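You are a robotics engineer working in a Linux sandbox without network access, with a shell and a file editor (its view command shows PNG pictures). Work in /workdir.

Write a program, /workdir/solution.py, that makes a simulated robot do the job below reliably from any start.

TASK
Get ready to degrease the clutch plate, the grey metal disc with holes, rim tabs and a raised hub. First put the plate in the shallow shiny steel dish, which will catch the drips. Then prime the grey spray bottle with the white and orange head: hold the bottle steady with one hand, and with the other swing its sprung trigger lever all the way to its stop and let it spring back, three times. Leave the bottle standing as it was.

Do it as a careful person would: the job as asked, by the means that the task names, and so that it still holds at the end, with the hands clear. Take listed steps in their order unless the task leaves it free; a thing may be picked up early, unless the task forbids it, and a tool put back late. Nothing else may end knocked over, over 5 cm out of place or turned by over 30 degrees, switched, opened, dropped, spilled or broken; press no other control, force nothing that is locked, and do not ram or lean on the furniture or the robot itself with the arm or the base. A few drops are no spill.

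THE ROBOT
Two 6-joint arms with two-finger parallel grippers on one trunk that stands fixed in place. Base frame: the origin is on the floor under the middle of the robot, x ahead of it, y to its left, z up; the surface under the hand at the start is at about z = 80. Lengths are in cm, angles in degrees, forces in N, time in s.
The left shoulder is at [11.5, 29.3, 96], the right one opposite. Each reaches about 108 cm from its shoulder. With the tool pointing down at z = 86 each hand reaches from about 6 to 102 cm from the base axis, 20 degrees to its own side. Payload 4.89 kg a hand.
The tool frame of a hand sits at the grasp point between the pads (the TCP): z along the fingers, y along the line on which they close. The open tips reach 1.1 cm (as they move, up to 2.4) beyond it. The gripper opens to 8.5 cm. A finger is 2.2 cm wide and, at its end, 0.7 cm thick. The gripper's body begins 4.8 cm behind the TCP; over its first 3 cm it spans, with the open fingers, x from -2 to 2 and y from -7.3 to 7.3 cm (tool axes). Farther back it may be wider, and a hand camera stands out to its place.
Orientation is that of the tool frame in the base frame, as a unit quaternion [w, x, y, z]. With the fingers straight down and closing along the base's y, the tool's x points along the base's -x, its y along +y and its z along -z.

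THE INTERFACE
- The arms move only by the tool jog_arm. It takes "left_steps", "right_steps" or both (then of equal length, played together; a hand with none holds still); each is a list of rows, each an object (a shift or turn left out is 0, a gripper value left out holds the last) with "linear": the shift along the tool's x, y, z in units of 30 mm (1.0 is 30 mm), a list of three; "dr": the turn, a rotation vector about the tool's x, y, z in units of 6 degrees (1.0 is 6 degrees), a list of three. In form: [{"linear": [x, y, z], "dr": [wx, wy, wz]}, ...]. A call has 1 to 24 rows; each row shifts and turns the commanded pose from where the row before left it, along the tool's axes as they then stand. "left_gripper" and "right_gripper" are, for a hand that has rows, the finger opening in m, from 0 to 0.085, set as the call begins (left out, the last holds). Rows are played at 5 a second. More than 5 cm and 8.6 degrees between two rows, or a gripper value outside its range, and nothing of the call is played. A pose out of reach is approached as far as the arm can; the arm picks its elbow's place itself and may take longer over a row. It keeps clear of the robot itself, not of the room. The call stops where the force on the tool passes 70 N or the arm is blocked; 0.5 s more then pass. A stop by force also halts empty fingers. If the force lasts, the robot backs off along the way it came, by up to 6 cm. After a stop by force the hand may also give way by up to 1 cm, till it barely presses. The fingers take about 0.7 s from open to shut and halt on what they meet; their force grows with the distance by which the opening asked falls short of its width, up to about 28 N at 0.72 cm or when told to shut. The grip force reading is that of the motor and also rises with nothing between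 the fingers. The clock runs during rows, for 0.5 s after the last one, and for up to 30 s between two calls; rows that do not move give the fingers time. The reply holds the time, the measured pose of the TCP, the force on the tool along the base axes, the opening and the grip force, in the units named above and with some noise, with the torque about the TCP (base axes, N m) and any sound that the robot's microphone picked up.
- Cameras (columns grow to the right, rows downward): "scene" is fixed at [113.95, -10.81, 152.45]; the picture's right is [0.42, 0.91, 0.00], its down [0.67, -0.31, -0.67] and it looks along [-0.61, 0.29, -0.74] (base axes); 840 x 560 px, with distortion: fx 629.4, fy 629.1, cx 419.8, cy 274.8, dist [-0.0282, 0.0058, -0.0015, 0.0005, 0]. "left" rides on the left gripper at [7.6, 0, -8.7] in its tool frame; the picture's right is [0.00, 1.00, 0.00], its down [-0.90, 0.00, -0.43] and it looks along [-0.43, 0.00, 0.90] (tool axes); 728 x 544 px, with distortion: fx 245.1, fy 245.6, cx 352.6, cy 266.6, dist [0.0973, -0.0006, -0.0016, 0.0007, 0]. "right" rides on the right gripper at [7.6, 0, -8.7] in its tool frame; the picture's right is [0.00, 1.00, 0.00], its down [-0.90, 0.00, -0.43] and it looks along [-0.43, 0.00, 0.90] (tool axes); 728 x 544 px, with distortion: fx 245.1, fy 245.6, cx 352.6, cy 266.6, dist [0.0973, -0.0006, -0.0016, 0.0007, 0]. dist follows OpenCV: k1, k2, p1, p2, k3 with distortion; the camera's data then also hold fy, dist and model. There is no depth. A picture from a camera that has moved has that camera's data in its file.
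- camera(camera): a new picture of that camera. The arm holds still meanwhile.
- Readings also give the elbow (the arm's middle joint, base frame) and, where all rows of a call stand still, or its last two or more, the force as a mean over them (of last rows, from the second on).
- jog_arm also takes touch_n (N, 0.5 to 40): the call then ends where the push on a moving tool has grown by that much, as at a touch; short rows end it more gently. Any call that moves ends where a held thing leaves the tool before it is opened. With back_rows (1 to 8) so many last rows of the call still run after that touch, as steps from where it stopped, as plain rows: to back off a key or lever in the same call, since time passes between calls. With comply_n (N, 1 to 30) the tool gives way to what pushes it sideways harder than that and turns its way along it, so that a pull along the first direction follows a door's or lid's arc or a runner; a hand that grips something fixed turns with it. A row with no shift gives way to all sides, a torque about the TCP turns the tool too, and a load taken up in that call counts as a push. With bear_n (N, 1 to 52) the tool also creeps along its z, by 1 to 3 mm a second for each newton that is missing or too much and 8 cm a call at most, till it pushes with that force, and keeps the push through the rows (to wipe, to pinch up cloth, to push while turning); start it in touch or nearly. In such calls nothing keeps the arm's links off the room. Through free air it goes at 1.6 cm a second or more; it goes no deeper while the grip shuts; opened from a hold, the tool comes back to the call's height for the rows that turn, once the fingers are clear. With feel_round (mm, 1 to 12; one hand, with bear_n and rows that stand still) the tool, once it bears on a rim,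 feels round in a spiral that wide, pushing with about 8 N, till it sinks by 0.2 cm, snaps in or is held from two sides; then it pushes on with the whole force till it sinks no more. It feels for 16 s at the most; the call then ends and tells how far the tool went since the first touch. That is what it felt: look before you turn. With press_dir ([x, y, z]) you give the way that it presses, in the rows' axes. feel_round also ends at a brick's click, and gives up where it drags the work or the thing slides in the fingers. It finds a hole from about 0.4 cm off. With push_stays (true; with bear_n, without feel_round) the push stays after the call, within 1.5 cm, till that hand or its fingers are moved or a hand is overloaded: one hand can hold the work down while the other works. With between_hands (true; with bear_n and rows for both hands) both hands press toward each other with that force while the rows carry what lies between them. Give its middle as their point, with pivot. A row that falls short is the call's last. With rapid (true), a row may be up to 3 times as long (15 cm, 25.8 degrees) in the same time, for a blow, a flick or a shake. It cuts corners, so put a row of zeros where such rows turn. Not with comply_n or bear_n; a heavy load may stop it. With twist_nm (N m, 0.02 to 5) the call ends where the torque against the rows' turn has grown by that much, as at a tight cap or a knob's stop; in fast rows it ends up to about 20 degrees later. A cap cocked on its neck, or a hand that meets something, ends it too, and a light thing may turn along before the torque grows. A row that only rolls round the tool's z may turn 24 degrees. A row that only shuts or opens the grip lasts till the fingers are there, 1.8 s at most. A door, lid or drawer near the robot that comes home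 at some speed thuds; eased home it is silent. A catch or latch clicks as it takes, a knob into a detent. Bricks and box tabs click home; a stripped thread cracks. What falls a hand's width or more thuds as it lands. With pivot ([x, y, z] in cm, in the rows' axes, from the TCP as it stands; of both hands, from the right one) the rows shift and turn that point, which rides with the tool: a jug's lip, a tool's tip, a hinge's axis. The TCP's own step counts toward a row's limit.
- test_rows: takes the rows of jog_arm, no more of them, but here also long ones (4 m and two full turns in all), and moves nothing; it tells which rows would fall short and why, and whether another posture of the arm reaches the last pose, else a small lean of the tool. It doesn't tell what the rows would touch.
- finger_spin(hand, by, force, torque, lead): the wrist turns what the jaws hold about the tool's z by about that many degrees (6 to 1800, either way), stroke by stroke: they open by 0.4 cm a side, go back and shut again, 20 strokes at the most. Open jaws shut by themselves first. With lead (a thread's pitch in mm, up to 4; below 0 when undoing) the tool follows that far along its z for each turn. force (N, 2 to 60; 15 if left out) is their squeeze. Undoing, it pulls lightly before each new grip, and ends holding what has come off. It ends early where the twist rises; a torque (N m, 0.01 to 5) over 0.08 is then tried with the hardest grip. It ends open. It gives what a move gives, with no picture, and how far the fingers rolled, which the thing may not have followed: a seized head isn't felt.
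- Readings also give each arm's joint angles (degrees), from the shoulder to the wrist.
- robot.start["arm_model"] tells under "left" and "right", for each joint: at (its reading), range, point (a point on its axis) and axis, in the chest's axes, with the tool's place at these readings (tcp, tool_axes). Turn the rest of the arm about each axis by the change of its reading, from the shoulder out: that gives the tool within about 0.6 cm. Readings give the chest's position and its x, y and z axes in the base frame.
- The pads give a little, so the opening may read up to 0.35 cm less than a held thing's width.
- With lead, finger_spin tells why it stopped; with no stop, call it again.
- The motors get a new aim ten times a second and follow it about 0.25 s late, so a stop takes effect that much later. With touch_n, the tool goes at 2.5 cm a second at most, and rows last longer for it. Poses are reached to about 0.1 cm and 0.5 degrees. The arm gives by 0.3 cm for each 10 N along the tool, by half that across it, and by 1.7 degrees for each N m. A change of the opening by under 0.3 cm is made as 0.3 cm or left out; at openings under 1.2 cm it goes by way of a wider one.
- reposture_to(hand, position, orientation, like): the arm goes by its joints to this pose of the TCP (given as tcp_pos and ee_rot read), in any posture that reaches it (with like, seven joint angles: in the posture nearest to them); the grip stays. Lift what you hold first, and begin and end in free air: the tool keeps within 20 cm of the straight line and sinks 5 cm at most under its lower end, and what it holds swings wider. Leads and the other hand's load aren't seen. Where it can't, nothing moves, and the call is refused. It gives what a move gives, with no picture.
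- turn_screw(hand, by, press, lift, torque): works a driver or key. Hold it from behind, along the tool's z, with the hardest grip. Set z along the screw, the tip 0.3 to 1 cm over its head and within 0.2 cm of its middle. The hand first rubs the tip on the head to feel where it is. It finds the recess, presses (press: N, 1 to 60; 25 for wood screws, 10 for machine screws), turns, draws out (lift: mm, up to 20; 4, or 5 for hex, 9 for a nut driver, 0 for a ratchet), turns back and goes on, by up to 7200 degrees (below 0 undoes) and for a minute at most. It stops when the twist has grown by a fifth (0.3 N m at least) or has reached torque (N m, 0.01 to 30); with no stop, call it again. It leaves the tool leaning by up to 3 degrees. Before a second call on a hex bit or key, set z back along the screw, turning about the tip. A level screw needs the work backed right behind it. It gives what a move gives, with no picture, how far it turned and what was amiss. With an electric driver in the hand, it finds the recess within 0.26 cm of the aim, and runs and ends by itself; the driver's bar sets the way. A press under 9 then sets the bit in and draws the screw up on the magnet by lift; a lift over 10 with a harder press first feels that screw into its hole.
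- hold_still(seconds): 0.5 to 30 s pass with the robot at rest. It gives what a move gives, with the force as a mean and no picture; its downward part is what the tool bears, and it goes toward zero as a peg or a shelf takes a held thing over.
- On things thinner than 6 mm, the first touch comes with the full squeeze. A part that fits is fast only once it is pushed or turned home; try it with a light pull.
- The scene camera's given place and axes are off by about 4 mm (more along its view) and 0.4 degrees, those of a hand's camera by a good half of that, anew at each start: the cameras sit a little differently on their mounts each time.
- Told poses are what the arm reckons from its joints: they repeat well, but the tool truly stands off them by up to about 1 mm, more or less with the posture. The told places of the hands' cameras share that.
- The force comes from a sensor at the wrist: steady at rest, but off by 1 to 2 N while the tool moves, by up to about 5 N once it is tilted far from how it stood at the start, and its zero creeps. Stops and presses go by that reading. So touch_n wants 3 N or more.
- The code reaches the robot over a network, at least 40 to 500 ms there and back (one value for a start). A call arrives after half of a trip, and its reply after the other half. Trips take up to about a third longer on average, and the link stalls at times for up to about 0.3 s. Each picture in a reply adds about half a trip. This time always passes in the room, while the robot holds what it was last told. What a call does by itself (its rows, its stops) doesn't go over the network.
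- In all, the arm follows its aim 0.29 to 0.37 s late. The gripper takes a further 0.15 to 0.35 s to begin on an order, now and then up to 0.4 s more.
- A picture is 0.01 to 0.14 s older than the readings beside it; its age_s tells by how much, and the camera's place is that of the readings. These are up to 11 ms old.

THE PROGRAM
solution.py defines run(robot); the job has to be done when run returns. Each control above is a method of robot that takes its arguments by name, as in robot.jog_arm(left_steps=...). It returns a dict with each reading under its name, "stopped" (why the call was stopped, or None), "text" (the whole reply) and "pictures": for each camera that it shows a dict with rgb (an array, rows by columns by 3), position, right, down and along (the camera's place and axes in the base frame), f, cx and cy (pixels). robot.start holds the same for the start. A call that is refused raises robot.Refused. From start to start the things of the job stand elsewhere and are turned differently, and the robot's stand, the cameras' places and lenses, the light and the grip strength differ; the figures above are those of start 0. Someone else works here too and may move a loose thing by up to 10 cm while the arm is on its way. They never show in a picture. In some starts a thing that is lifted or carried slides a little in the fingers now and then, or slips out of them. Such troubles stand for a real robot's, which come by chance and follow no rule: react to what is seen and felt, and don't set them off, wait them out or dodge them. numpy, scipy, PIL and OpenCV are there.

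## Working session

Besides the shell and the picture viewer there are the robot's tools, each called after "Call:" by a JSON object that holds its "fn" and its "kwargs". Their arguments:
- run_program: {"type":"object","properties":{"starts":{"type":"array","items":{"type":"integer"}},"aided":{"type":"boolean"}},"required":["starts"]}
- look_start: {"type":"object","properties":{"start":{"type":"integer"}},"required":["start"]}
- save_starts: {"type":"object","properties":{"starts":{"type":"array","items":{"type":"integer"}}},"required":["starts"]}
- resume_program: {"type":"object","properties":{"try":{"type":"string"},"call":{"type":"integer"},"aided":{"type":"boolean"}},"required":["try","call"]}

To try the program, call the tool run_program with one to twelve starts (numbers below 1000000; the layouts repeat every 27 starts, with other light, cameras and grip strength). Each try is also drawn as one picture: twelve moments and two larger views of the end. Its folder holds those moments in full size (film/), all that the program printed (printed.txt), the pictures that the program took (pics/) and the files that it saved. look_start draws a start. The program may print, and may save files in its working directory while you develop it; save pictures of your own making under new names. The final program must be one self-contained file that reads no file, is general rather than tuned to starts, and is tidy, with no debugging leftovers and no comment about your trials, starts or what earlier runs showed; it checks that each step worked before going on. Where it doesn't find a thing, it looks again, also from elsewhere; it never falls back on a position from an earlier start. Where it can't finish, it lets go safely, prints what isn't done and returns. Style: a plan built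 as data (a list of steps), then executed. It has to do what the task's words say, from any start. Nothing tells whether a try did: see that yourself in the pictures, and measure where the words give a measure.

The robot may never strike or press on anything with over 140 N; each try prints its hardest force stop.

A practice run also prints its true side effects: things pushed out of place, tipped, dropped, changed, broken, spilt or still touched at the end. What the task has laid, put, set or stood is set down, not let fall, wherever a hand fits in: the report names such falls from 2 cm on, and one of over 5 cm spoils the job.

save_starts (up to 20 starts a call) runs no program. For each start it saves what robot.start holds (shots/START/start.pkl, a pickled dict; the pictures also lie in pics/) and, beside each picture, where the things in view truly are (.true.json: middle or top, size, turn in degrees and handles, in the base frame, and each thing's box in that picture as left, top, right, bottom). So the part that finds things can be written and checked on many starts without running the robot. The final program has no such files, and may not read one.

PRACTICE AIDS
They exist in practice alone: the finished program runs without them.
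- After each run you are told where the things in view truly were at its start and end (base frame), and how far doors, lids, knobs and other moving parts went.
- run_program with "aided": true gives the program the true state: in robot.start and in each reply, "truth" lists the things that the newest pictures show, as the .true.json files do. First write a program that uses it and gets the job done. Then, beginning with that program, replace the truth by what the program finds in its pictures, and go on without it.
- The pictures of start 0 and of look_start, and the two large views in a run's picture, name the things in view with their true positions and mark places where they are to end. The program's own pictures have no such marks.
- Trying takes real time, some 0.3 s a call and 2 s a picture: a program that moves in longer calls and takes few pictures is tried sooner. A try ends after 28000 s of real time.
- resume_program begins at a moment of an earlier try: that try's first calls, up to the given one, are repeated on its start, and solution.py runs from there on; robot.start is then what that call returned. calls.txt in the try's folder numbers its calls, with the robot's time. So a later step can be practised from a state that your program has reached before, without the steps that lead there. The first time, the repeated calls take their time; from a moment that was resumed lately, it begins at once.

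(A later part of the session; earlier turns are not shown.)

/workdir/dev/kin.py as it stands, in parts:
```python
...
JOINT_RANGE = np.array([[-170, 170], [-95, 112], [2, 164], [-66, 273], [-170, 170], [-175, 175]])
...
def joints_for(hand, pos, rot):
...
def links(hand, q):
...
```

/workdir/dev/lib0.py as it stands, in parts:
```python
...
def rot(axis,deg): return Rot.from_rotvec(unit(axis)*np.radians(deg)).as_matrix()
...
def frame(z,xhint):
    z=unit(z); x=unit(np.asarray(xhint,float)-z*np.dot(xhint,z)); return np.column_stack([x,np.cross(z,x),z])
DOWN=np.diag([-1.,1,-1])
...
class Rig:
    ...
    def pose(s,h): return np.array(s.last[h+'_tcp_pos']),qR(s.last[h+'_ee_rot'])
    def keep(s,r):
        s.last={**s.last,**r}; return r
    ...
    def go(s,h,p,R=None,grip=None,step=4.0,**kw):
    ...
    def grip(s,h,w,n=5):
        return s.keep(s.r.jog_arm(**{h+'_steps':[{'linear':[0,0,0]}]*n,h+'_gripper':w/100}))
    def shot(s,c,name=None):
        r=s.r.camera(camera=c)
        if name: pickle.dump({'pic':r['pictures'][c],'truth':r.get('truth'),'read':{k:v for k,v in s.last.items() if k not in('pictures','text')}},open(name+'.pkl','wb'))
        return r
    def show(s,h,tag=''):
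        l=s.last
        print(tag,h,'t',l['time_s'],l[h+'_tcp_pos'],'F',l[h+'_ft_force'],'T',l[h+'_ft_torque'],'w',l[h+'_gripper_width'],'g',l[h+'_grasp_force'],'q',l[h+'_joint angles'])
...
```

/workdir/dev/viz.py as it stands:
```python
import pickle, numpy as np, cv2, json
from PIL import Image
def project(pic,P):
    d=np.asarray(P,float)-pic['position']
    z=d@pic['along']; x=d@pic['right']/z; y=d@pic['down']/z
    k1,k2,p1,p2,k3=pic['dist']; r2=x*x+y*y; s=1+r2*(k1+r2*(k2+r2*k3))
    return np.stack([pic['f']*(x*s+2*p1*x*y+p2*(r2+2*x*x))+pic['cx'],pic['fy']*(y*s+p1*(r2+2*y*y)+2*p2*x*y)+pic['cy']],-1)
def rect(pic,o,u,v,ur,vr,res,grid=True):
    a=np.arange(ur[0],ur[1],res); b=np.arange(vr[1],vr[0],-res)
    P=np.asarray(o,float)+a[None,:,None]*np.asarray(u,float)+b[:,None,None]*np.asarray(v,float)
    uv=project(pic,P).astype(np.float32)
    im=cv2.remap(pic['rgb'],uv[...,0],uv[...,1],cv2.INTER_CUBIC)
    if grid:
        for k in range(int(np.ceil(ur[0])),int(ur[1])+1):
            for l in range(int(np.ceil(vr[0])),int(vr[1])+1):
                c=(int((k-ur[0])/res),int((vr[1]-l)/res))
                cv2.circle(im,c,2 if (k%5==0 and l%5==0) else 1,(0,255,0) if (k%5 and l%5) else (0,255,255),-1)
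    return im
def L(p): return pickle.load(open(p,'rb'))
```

```bash
cd /workdir; grep -v '^stopped' $(ls -d runs/* | tail -1)/printed.txt | head -12 | cut -c1-200
```

```text
0 0 [63.07, 22.52, 83.75] [-2.1, 0.3, 7.7] [0.01, 0.0, 0.0] [80.0, 83.4] 0 [63.1, 22.5, 82.1] 0
11 0 [63.04, 22.5, 83.74] [-1.5, 0.4, 3.7] [-0.01, -0.03, -0.03] [80.0, 83.4] 0 [63.1, 22.5, 82.1] 0
22 0 [63.14, 22.55, 83.77] [-2.7, 0.2, 9.7] [0.05, -0.04, -0.03] [80.0, 83.4] 0 [63.1, 22.5, 82.1] 0
33 0 [63.11, 22.47, 83.74] [-1.8, 0.3, 7.4] [0.02, 0.03, -0.05] [80.0, 83.4] 0 [63.1, 22.5, 82.1] 0
0 0.3 [63.5, 22.52, 83.75] [-2.7, 0.6, 9.6] [-0.01, 0.0, -0.05] [80.0, 83.4] 0 [63.1, 22.5, 82.1] 0
0 0.6 [63.77, 22.5, 83.76] [-2.0, -0.5, 6.5] [0.13, 0.07, 0.0] [80.0, 83.4] 0 [63.1, 22.5, 82.1] 0
0 1.0 [64.09, 22.5, 83.76] [-2.9, 0.4, 9.3] [0.03, 0.06, -0.02] [80.0, 83.4] 0 [63.1, 22.5, 82.1] 0
at right t 107.1 [47.66, 4.98, 95.13] F [-1.4, -2.9, 1.8] T [-0.18, -0.02, -0.28] w 5.98 g 0.1 q [13.7, 34.9, 0.0, 124.6, 206.6, 22.4, 139.2]
shut right t 109.7 [47.67, 4.98, 95.14] F [-1.0, -2.1, 3.9] T [-0.08, 0.02, -0.37] w 2.86 g 28.1 q [13.7, 35.1, 0.0, 124.5, 207.1, 22.2, 139.7]
{'name': 'degreaser spray', 'centre': [48.3, 7.1, 91.3], 'size': [9.9, 5.2, 22.5], 'yaw': -133.0, 'tilt': 0, 'foot_top_z': [80.0, 102.5]}
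5.29 -1.11 [-0.2  0.   0.7] -0.1 -0.0 [48.3, 7.1, 91.2] -133.0 0
5.23 -1.12 [ 0.1  0.1 -0.4] 0.1 -0.0 [48.3, 7.1, 91.2] -133.0 0
```

```bash
cd /workdir/dev; cat > feas.py <<'E'
from kin import *
import itertools
def heading(d): return np.array([np.cos(np.radians(d)),np.sin(np.radians(d)),0])
def aim(az,dip):
    z=heading(az)*np.cos(np.radians(dip))-Z*np.sin(np.radians(dip)); x=heading(az)*np.sin(np.radians(dip))+Z*np.cos(np.radians(dip))
    return np.column_stack([x,np.cross(z,x),z])
def balls(hand,q):
    caps,t,R=links(hand,q); out=[];idx=[]
    for i,(a,b,r) in enumerate(caps):
        for k in np.linspace(0,1,int(np.linalg.norm(a-b)/4)+2): out.append([*(a+(b-a)*k),r]); idx.append(i)
    for c in ([7.8,0,-9.8,2.6],[0,4.8,-6,2.4],[0,-4.8,-6,2.4],[0,0,-7,3]): out.append([*(t+R@c[:3]),c[3]]); idx.append(8)
    return np.array(out),np.array(idx)
def gap(a,b): return (np.linalg.norm(a[:,None,:3]-b[None,:,:3],axis=2)-a[:,None,3]-b[None,:,3]).min()
def check(hand,p,R):
    q=joints_for(hand,p,R)
    if q is None: return None
    if (q<JOINT_RANGE[:,0]+8).any() or (q>JOINT_RANGE[:,1]-8).any() or q[2]<22 or not 18<q[4]<160: return None
    b,i=balls(hand,q)
    if (b[i>=4,2]-b[i>=4,3]).min()<88: return None
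    if (np.hypot(b[:,0]+5,b[:,1])-b[:,3]-3).min()<3: return None
    if gap(b[i>=6],b[i<=2])<2 or gap(b[i>=8],b[i==4])<1.5: return None
    return b
def opts(hand,pt,az0,offs,dips,back):
    o=[]
    for off in offs:
        for dip in dips:
            R=aim(az0+off,dip); bs=[check(hand,pt-R[:,2]*d,R) for d in (back,back+9)]
            if all(b is not None for b in bs): o.append((abs(off),off,dip,np.vstack(bs)))
    return sorted(o,key=lambda t:t[0])
if __name__=='__main__':
  for x,y in [(28,-6),(36,-22),(46,-27),(57,-36),(45,-10),(47,14),(55,15),(65,-20),(35,20)]:
    row=[]
    for yaw in range(-180,180,30):
        B=np.array([x,y,80.]);best=None
        for H,P in(('left','right'),('right','left')):
            hs=opts(H,B+13.8*Z,yaw,range(-60,61,15),(18,),0.7)
            ps=opts(P,B+heading(yaw)*3.5+15.3*Z,yaw+180,range(-60,61,15),(20,32),2.4)
            for h,p in itertools.product(hs,ps):
                c=max(h[0],p[0]*1.3)
                if (best is None or c<best[0]) and gap(h[3],p[3])>2: best=(c,H[0],h[1],p[1])
        row.append('%s%+03d%+03d'%best[1:] if best else '  ---  ')
    print((x,y),' '.join(row))
E
python3 feas.py
```

```text
(28, -6) l+00+15 l+00-15 l+00+30 l-15+00 l-45+00   ---     ---     ---   r+45+00 r+15+00 r+00-30 r+00+00
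(36, -22) l+15-30 l+00-60 l+00+30 l-15+00 l-45+00   ---     ---   r+60+00 r+30+00 r+00+00 r+00-15 l+45+00
(46, -27) r-15-30 l+15+30 l+00+00 l-15+00 l-45+00   ---   r+60+45 r+30+15 r+00+00 r+00+00 r+00-15 r+00+00
(57, -36) r-45-30 l+30+00 l+00+00 l-15+00 l-45+00   ---   r+45+60 r+15+30 r+00+00 r+00+00 r+00-15 r-15+00
(45, -10) r+00+00 l+00-30 l+00+00 l+00+00 l-30+00 l-60+00   ---   r+45+00 r+15+00 r+00+00 r+00+00 r+00+15
(47, 14) l+15+00 l+00-15 l+00+00 l+00+00 l-15+00 l-45+00   ---     ---   r+45+00 r+15+00 r+00+00 r+00-30
(55, 15) l+15+15 l+00-15 l+00+00 l+00+00 l+00+00 l-30-15 l-60-45 r+60+00 r+30+00 r+00+00 r+00+00 r-15-15
(65, -20) r-45-15 l+30+00 l+00+00 l-15+00 l-45+00   ---   r+60+60 r+30+30 r+00+00 r+00+00 r+00+00 r-15+15
(35, 20) r-15+15 r-45-15 l+00+15 l+00+00 l-30+00 l-60+00   ---     ---   r+45+00 r+15+00 r+00-30 r+00-60
```

```bash
cd /workdir/dev; cat > feas2.py <<'E'
from feas import *
def hopts(hand,B,yaw):
    o=[]
    for flip in(0,180):
        R=aim(yaw+180+flip,90); bs=[check(hand,B-heading(yaw)*1+Z*z,R) for z in (22,30)]
        if all(b is not None for b in bs): o.append((flip,flip,90,np.vstack(bs)))
    return o
for x,y in [(28,-6),(36,-22),(46,-27),(57,-36),(45,-10),(47,14),(55,15),(65,-20),(35,20),(50,-45),(24,-15)]:
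    row=[]
    for yaw in range(-180,180,30):
        B=np.array([x,y,80.]);best=None
        for H,P in(('left','right'),('right','left')):
            hs=hopts(H,B,yaw)
            ps=opts(P,B+heading(yaw)*3.5+15.3*Z,yaw+180,range(-60,61,10),(20,32),2.4)
            for h,p in itertools.product(hs,ps):
                c=h[0]/10+p[0]
                if (best is None or c<best[0]) and gap(h[3],p[3])>2: best=(c,H[0],h[1],p[1])
        row.append('%s%3d%+03d'%best[1:] if best else '  ---  ')
    print((x,y),' '.join(row))
E
python3 feas2.py
```

```text
(28, -6) l  0+10 l  0-10 l  0+30 l  0+00 l  0+00 l  0+00 l  0+00 r  0+00 r  0+00 r  0+00 r  0-30 r  0+00
(36, -22) l  0-20 l  0+50 l  0+20 l  0+00 l  0+00 l  0+00 r  0+20 r  0+00 r  0+00 r  0+00 r  0-10 l  0+00
(46, -27) l  0-20 l  0+30 l  0+00 l  0+00 l  0+00 l  0+00 l  0-30 r  0+10 r  0+00 r  0+00 r  0-10 l  0+00
(57, -36) r180-20 r  0-50   ---     ---     ---     ---   r  0+60 r  0+30 r  0+00 r  0+00 r  0-10 r  0+00
(45, -10) l  0+00 l  0-20 l  0+00 l  0+00 l  0+00 l  0+00 l  0-10 r  0+00 r  0+00 r  0+00 r  0+00 r  0+10
(47, 14) l  0+00 l  0-10 l  0+00 l  0+00 l  0+00 l  0+00 r  0+20 r  0+00 r  0+00 r  0+00 r  0+00 r  0-30
(55, 15) l  0+00 l  0-10 l  0+00 l  0+00 l  0+00 l  0-10 r  0+30 r  0+00 r  0+00 r  0+00 r  0+00 l  0+00
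(65, -20) r180+00 r  0+00 r  0-30 r  0-60   ---     ---   r  0+60 r  0+30 r  0+00 r  0+00 r  0+00 r  0+10
(35, 20) r  0+20 r  0-20 l  0+10 l  0+00 l  0+00 l  0+00 l  0-20 r  0+00 r  0+00 r  0+00 r  0-20 r  0+50
(50, -45)   ---     ---     ---     ---     ---     ---   r  0+60 r  0+30 r  0+00 r  0+00 r  0-20 r180-60
(24, -15) l  0+00   ---   l  0+60 l  0+30 l  0+00 l  0+00 r  0+00 r  0+00 r  0+00 r  0+00 r  0-20 l  0+30
```

```bash
cd /workdir; head -9 runs/006_start0/calls.txt; cat runs/005_start0/calls.txt | head -10; ls runs/006_start0/film
```

```text
1 1.7 s jog_arm
2 2.9 s jog_arm
3 7.4 s jog_arm
4 9.0 s jog_arm
5 12.3 s jog_arm
6 13.6 s jog_arm
7 16.1 s jog_arm
8 16.4 s camera
9 17.7 s jog_arm
1 1.7 s jog_arm
2 2.9 s jog_arm
3 7.4 s jog_arm
4 9.9 s jog_arm
5 12.5 s jog_arm
6 12.9 s camera
7 14.5 s jog_arm
8 15.8 s hold_still
9 16.1 s camera
10 18.7 s jog_arm
00_0s.png
01_14s.png
02_29s.png
03_44s.png
04_64s.png
05_84s.png
06_93s.png
07_106s.png
08_119s.png
09_133s.png
10_148s.png
11_162s.png
```

View /workdir/runs/006_start0/film.png

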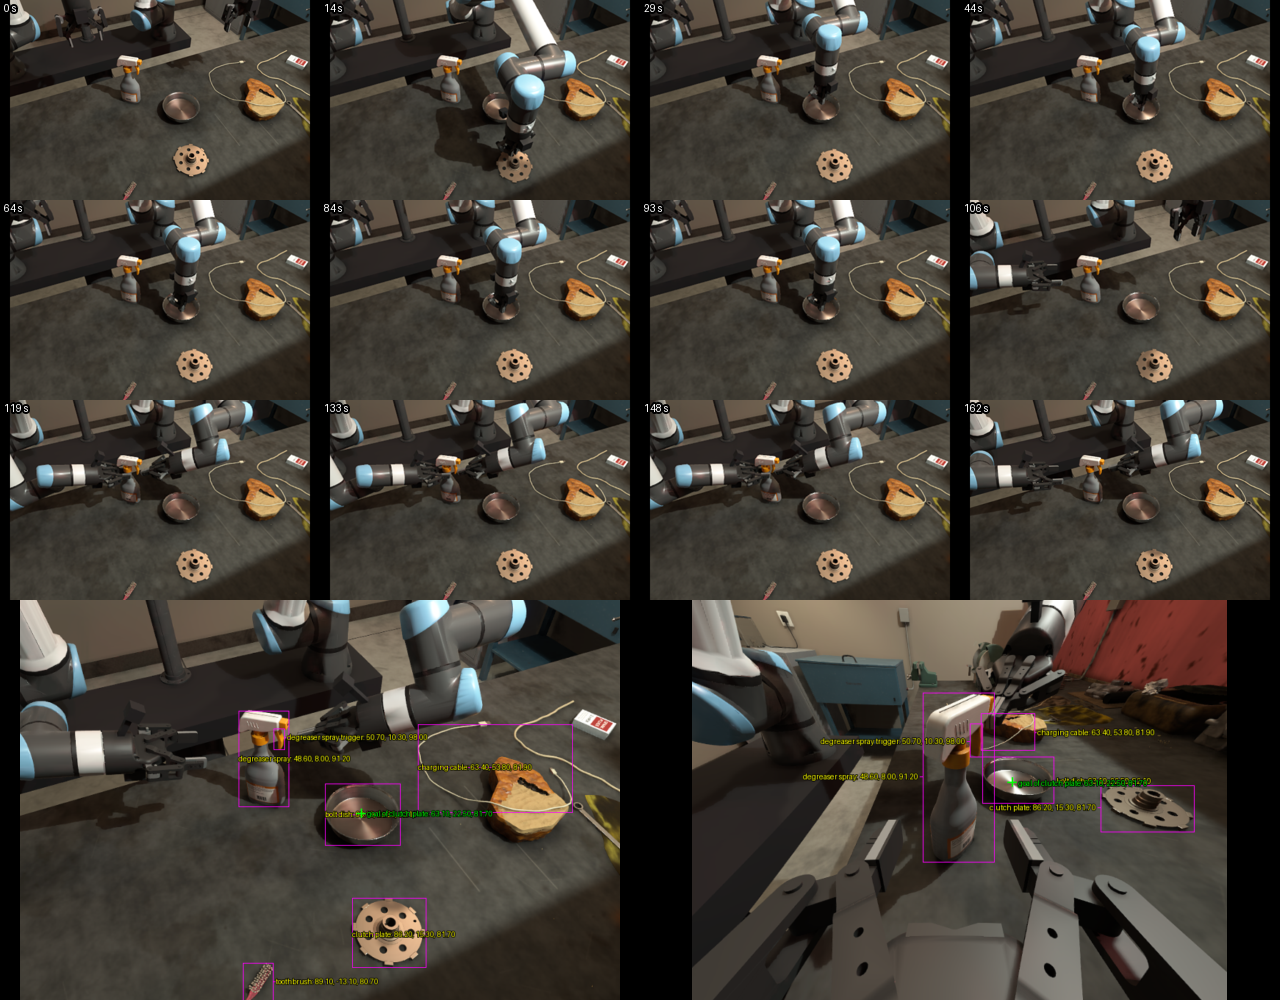

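```bash
cd /workdir/dev; cat >> lib0.py <<'E'
def aim(az,dip):
    z=heading(az)*np.cos(np.radians(dip))+[0,0,-np.sin(np.radians(dip))]
    x=heading(az)*np.sin(np.radians(dip))+[0,0,np.cos(np.radians(dip))]
    return frame(z,x)
def tr(r,n):
    for t in r.get('truth',[]):
        if t['name']==n: return t
    return {}
E
cat > e4.py <<'E'
def bot(r):
    t=tr(r,'degreaser spray'); g=tr(r,'degreaser spray trigger'); f=heading(t['yaw']+180)
    return np.array(t['centre'][:2]+[80])-0.95*f,f,t['yaw']+180
def stroke(g,robot,T,Rp,f,B):
    g.go('left',T-2.4*Rp[:,2]+f*1.0,Rp)
    r=g.keep(robot.hold_still(seconds=0.5)); F0=np.array(r['left_ft_force']); G0=np.array(r['right_ft_force'])
    for k in range(12):
        g.go('left',T-2.4*Rp[:,2]+f*(0.6-0.3*k),Rp)
        r=g.keep(robot.hold_still(seconds=0.5)); F=np.array(r['left_ft_force'])-F0
        print(round((g.pose('left')[0]+2.4*Rp[:,2]-B)@f,2),round((g.pose('right')[0]-B)@f,2),F.round(1),round(F@f,1),tr(r,'degreaser spray trigger').get('now'),tr(r,'degreaser spray').get('centre'),tr(r,'degreaser spray').get('yaw'),tr(r,'degreaser spray').get('tilt'))
        if F@f>17: break
    g.go('left',T-14*Rp[:,2],Rp)
def run(robot):
    g=Rig(robot)
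    D=np.array([63.1,22.5,80])
    g.go('right',[47,-20,118]); g.go('left',[55,48,112])
    for k in range(3):
        P=np.array(tr(g.last,'clutch plate')['centre'][:2]+[80])
        g.go('left',P+[0,0,12],DOWN,grip=6); g.go('left',P+[0,0,3.2],DOWN)
        g.grip('left',0); r=g.go('left',P+[0,0,9],DOWN)
        if not r['stopped']: break
    g.go('left',D+[0,0,9],DOWN); g.shot('left')
    for yaw,off in((0,0),(11,0),(22,0),(33,0),(0,0.3),(0,0.6),(0,1.0)):
        R=rot([0,0,1],yaw)@DOWN
        D[:2]=tr(g.last,'bolt dish')['centre'][:2]
        g.go('left',D+[off,0,8],R)
        r=g.go('left',D+[off,0,3.5],R,touch_n=14,step=0.2); r=g.keep(robot.hold_still(seconds=0.5))
        print(yaw,off,r['left_tcp_pos'],r['left_ft_force'],r['left_ft_torque'],tr(r,'clutch plate')['foot_top_z'],tr(r,'clutch plate')['tilt'],tr(r,'bolt dish')['centre'],tr(r,'bolt dish')['tilt'])
        g.go('left',D+[off,0,8],R)
    D[:2]=tr(g.last,'bolt dish')['centre'][:2]
    g.go('left',D+[0,0,8],DOWN); g.go('left',D+[0,0,3.5],DOWN,touch_n=5,step=0.2)
    g.grip('left',6); g.go('left',D+[2,0,10],DOWN)
    g.go('left',[65,35,115],DOWN)
    B,f,yaw=bot(g.last)
    R=aim(47+40,18); N=B+[0,0,13.8]
    g.go('right',N-12*R[:,2]+[0,-5,12],frame([0,1,-1],[-1,0,0]))
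    g.go('right',N-12*R[:,2],R)
    g.go('right',N-0.8*R[:,2],R,grip=7); g.show('right','at')
    g.grip('right',0); g.show('right','shut'); g.go('right',N-0.8*R[:,2]-[0,0,0.15],R); g.show('right','down'); r=g.shot('right','hold1'); print(tr(r,'degreaser spray'))
    Rp=aim(47+180+10,25); T=B+f*4.75+[0,0,15.3]
    g.go('left',T-14*Rp[:,2]+[0,0,12],frame([-0.5,-1,-1],[-1,0,0]),grip=0)
    g.go('left',T-14*Rp[:,2],Rp)
    stroke(g,robot,T,Rp,f,B)
    g.grip('right',7); g.go('right',N-12*R[:,2],R)
    print(tr(g.last,'degreaser spray'))
    B,f,yaw=bot(g.last); T=B+f*4.75+[0,0,15.3]
    g.go('right',N-12*R[:,2]+[0,-5,18],frame([0,1,-1],[-1,0,0]))
    R=aim(yaw+180,90); N=B-f*0.8+[0,0,22.0]
    g.go('right',N+[0,0,10],R); g.go('right',N,R); g.grip('right',0); g.show('right','shut'); g.go('right',N-[0,0,0.25],R); g.show('right','down'); g.shot('right','hold2')
    stroke(g,robot,T,Rp,f,B)
    g.grip('right',7); g.go('right',N+[0,0,10],R)
E
cat lib0.py e4.py > ../solution.py
```

```text
(no output)
```

Call:
{"fn": "run_program", "kwargs": {"starts": [0], "aided": true}}

```text
start 0: the program ran to its end; ended at 185 s after 103 calls; force stops 0; side effects: none; picture: runs/007_start0/film.png
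truly, at the start (base frame, cm): clutch plate middle [83.9, 15.3, 81.7], turned -91.0 degrees; bolt dish middle [63.1, 22.5, 82.1], turned 91.0 degrees; degreaser spray middle [48.4, 7.1, 91.2], turned -133.0 degrees; degreaser spray trigger middle [50.5, 9.4, 98.0], turned to -0.0 degrees (shut 0.0, open 20.0); charging cable middle [63.4, 53.8, 81.9]; taped parcel middle [72.4, 54.4, 82.5], turned -90.0 degrees; large USB plug middle [47.3, 67.6, 80.3], turned 79.0 degrees; small USB plug middle [68.1, 70.7, 80.3], turned 163.0 degrees
truly, at the end (base frame, cm): clutch plate middle [63.2, 22.5, 83.6], turned -91.0 degrees; bolt dish middle [63.1, 22.5, 82.1], turned 91.0 degrees; degreaser spray middle [48.2, 7.4, 91.2], turned -129.0 degrees; degreaser spray trigger middle [50.1, 9.8, 98.0], turned to -0.0 degrees (shut 0.0, open 20.0); charging cable middle [63.4, 53.8, 81.9]; taped parcel middle [72.4, 54.4, 82.5], turned -90.0 degrees
truly, parts that move: degreaser spray trigger turns from 0 (shut) to 20 (open) degrees: -0 at the start, -0 to 20 on the way, -0 at the end
w's line, as far along as the tool got
0 1.0 [64.12, 22.46, 86.17] [-0.3, -0.2, -2.4] [0.0, 0.0, -0.01] [81.4, 87.9] 15 [63.1, 22.5, 82.1] 0
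stopped stopped in row 18 (left hand): the force on the tool changed by as much as was asked; the commanded pose now lies on the row's line, as far along as the tool got
at right t 94.9 [47.74, 5.67, 94.05] F [-1.4, -3.9, 1.8] T [-0.11, -0.03, -0.27] w 7.0 g 0.0 q [15.0, 34.2, 0.0, 124.4, 202.3, 25.5, 136.4]
shut right t 97.5 [47.76, 5.68, 94.05] F [-0.7, -3.1, 1.2] T [-0.11, 0.0, -0.26] w 3.6 g 27.4 q [15.0, 34.3, 0.0, 124.3, 202.7, 25.5, 136.7]
down right t 98.7 [47.75, 5.64, 94.04] F [0.9, -1.6, 7.6] T [-0.1, -0.13, -0.29] w 3.6 g 27.6 q [14.8, 34.5, 0.0, 124.2, 202.2, 24.7, 136.0]
{'name': 'degreaser spray', 'centre': [48.3, 7.1, 91.2], 'size': [9.9, 5.2, 22.5], 'yaw': -132.0, 'tilt': 0, 'foot_top_z': [80.0, 102.5]}
5.35 -0.64 [-0.4 -0.9  0.3] -0.9 -0.0 [48.2, 7.1, 91.2] -132.0 0
5.05 -0.64 [-0.9 -0.4 -0.4] -0.9 -0.0 [48.2, 7.1, 91.2] -132.0 0
4.87 -0.69 [2.3 3.  0. ] 3.8 -0.0 [48.2, 7.0, 91.2] -132.0 0
4.5 -0.69 [3.9 2.5 0.8] 4.5 4.7 [48.2, 7.0, 91.3] -131.0 0
4.23 -0.77 [ 3.6  4.  -2.1] 5.4 7.7 [48.2, 7.0, 91.3] -131.0 0
3.87 -0.76 [ 6.   3.5 -3.7] 6.7 12.2 [48.1, 7.0, 91.3] -131.0 0
3.62 -0.79 [ 5.2  4.8 -3.3] 7.1 15.4 [48.1, 7.0, 91.3] -131.0 1
3.31 -0.82 [ 6.1  5.2 -0.5] 8.0 19.2 [48.1, 6.9, 91.3] -131.0 1
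3.09 -0.91 [ 9.   8.3 -0.8] 12.2 20.0 [48.0, 6.9, 91.3] -130.0 1
2.83 -1.06 [12.3 12.4  0.5] 17.5 20.0 [47.9, 6.8, 91.4] -130.0 2
{'name': 'degreaser spray', 'centre': [48.3, 7.5, 91.2], 'size': [9.9, 5.2, 22.5], 'yaw': -129.0, 'tilt': 0, 'foot_top_z': [80.0, 102.5]}
shut right t 150.6 [47.21, 6.1, 101.98] F [-0.4, -0.4, 0.1] T [0.06, -0.04, 0.0] w 2.41 g 28.4 q [37.2, 19.2, 0.0, 85.5, 104.7, 90.1, -13.8]
down right t 151.8 [47.21, 6.1, 101.98] F [-0.8, -0.6, 4.6] T [-0.02, -0.02, 0.01] w 2.41 g 27.9 q [37.2, 19.2, 0.0, 85.5, 104.7, 90.1, -13.8]
5.36 -0.82 [0.2 0.5 0. ] 0.5 -0.0 [48.3, 7.5, 91.2] -129.0 0
5.05 -0.82 [-0.1  1.1 -0.3] 0.8 -0.0 [48.3, 7.5, 91.2] -129.0 0
4.92 -0.87 [ 3.4  3.3 -1.6] 4.7 1.1 [48.3, 7.4, 91.2] -129.0 0
4.46 -0.94 [ 4.7  4.9 -0.7] 6.8 6.6 [48.3, 7.4, 91.2] -129.0 0
4.19 -0.98 [ 5.   5.6 -2.2] 7.5 9.6 [48.2, 7.4, 91.2] -129.0 0
3.89 -0.97 [ 4.3  6.6 -4.1] 7.8 14.7 [48.2, 7.3, 91.2] -129.0 0
3.56 -0.98 [ 5.2  7.5 -2.3] 9.1 19.3 [48.2, 7.3, 91.2] -129.0 0
3.39 -1.08 [ 7.6  8.5 -2.8] 11.4 20.0 [48.1, 7.2, 91.2] -129.0 0
3.19 -1.23 [11.7 14.9 -1.2] 18.9 20.0 [48.0, 7.1, 91.3] -129.0 1
```

```bash
cd /workdir; grep -v 'force on the tool changed' $(ls -d runs/* | tail -1)/printed.txt | head -14 | cut -c1-170
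```

```text
0 0 [63.11, 22.48, 85.17] [-0.8, 0.5, -2.3] [-0.06, -0.1, 0.02] [81.8, 85.4] 1 [63.1, 22.5, 82.1] 0
11 0 [63.12, 22.5, 85.16] [-0.3, -0.4, -2.3] [0.08, -0.03, -0.01] [81.8, 85.5] 1 [63.1, 22.5, 82.1] 0
22 0 [63.11, 22.52, 85.15] [-0.5, -0.3, -2.8] [0.05, -0.07, -0.03] [81.8, 85.5] 1 [63.1, 22.5, 82.1] 0
33 0 [63.12, 22.51, 85.16] [-0.6, 0.3, -2.9] [-0.03, -0.05, 0.01] [81.8, 85.5] 1 [63.1, 22.5, 82.1] 0
0 0.3 [63.4, 22.47, 85.4] [-0.9, 0.3, -2.7] [0.0, -0.09, -0.01] [81.4, 86.4] 7 [63.1, 22.5, 82.1] 0
0 0.6 [63.64, 22.51, 85.7] [-0.4, 0.2, -2.8] [0.01, 0.02, -0.03] [81.4, 87.0] 10 [63.1, 22.5, 82.1] 0
0 1.0 [64.12, 22.46, 86.17] [-0.3, -0.2, -2.4] [0.0, 0.0, -0.01] [81.4, 87.9] 15 [63.1, 22.5, 82.1] 0
at right t 94.9 [47.74, 5.67, 94.05] F [-1.4, -3.9, 1.8] T [-0.11, -0.03, -0.27] w 7.0 g 0.0 q [15.0, 34.2, 0.0, 124.4, 202.3, 25.5, 136.4]
shut right t 97.5 [47.76, 5.68, 94.05] F [-0.7, -3.1, 1.2] T [-0.11, 0.0, -0.26] w 3.6 g 27.4 q [15.0, 34.3, 0.0, 124.3, 202.7, 25.5, 136.7]
down right t 98.7 [47.75, 5.64, 94.04] F [0.9, -1.6, 7.6] T [-0.1, -0.13, -0.29] w 3.6 g 27.6 q [14.8, 34.5, 0.0, 124.2, 202.2, 24.7, 136.0]
{'name': 'degreaser spray', 'centre': [48.3, 7.1, 91.2], 'size': [9.9, 5.2, 22.5], 'yaw': -132.0, 'tilt': 0, 'foot_top_z': [80.0, 102.5]}
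5.35 -0.64 [-0.4 -0.9  0.3] -0.9 -0.0 [48.2, 7.1, 91.2] -132.0 0
5.05 -0.64 [-0.9 -0.4 -0.4] -0.9 -0.0 [48.2, 7.1, 91.2] -132.0 0
4.87 -0.69 [2.3 3.  0. ] 3.8 -0.0 [48.2, 7.0, 91.2] -132.0 0
```

```bash
cd /workdir/dev; df -h /workdir | tail -1; python3 - <<'E'
from viz import *
import os
# colour statistics of the collar, label and parcel in the scene pictures
rows=[]
for s in sorted(map(int,os.listdir('../shots'))):
    d=L(f'../shots/{s}/start.pkl'); pic=d['pictures']['scene']
    T={t['name']:t for t in json.load(open(f'../shots/{s}/pics/000_scene.true.json'))['things']}
    b=T['degreaser spray']
    if b['tilt']: continue
    f=np.array([np.cos(np.radians(b['yaw']+180)),np.sin(np.radians(b['yaw']+180)),0])
    def px(P):
        u,v=np.round(project(pic,P)).astype(int); return pic['rgb'][max(v-1,0):v+2,max(u-1,0):u+2].reshape(-1,3).mean(0)
    c=np.array(b['centre'][:2]+[80])-0.95*f
    to=pic['position']-c; to[2]=0; to/=np.linalg.norm(to)
    rows.append([s,*px(c+[0,0,16.8]+to*1.6),*px(c+f*5.3+[0,0,21.5]),*px(c+[0,0,22.3]),*px(c+[0,0,10]+to*2)])
R=np.array(rows); np.set_printoptions(precision=2,suppress=True,linewidth=150)
for n,k in(('collar',1),('nozzle',4),('head',7),('body',10)):
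    c=R[:,k:k+3]; print(n,'R',np.percentile(c[:,0],[5,15,50,95]),'G/R',np.percentile(c[:,1]/c[:,0],[2,10,50,85,95]),'B/R',np.percentile(c[:,2]/c[:,0],[2,10,50,85,95]))
for n in('bot0','bot1','bot2'):
    im=L(f'../runs/004_start0/{n}.pkl')['pic']['rgb']
    pts={'bot0':[(362,296),(299,351),(317,300),(363,177),(60,255),(363,315)],'bot1':[(362,350),(299,403),(315,350),(380,217),(40,268)],'bot2':[(362,310),(326,315),(250,262),(230,258),(100,400)]}[n]
    print([im[v,u].tolist() for u,v in pts])
E
```

```text
/dev/vda        252G  1.7G   80G   3% /
collar R [ 72.93 116.63 173.61 237.51] G/R [0.51 0.58 0.63 0.8  0.94] B/R [0.01 0.02 0.11 0.56 0.83]
nozzle R [ 42.96 123.33 200.56 248.51] G/R [0.47 0.59 0.64 0.73 0.87] B/R [0.05 0.09 0.17 0.38 0.79]
head R [ 41.71  55.41 211.67 246.92] G/R [0.82 0.86 0.95 0.98 0.99] B/R [0.61 0.76 0.85 0.9  0.93]
body R [ 89.   102.22 121.39 142.94] G/R [0.9  0.93 0.98 1.01 1.02] B/R [0.78 0.84 0.91 0.97 0.98]
[[174, 95, 5], [163, 86, 9], [101, 42, 0], [81, 53, 38], [217, 139, 76], [156, 83, 17]]
[[177, 96, 9], [171, 91, 16], [133, 73, 13], [78, 33, 7], [73, 59, 46]]
[[72, 38, 5], [76, 37, 7], [23, 12, 4], [33, 14, 3], [13, 11, 8]]
```

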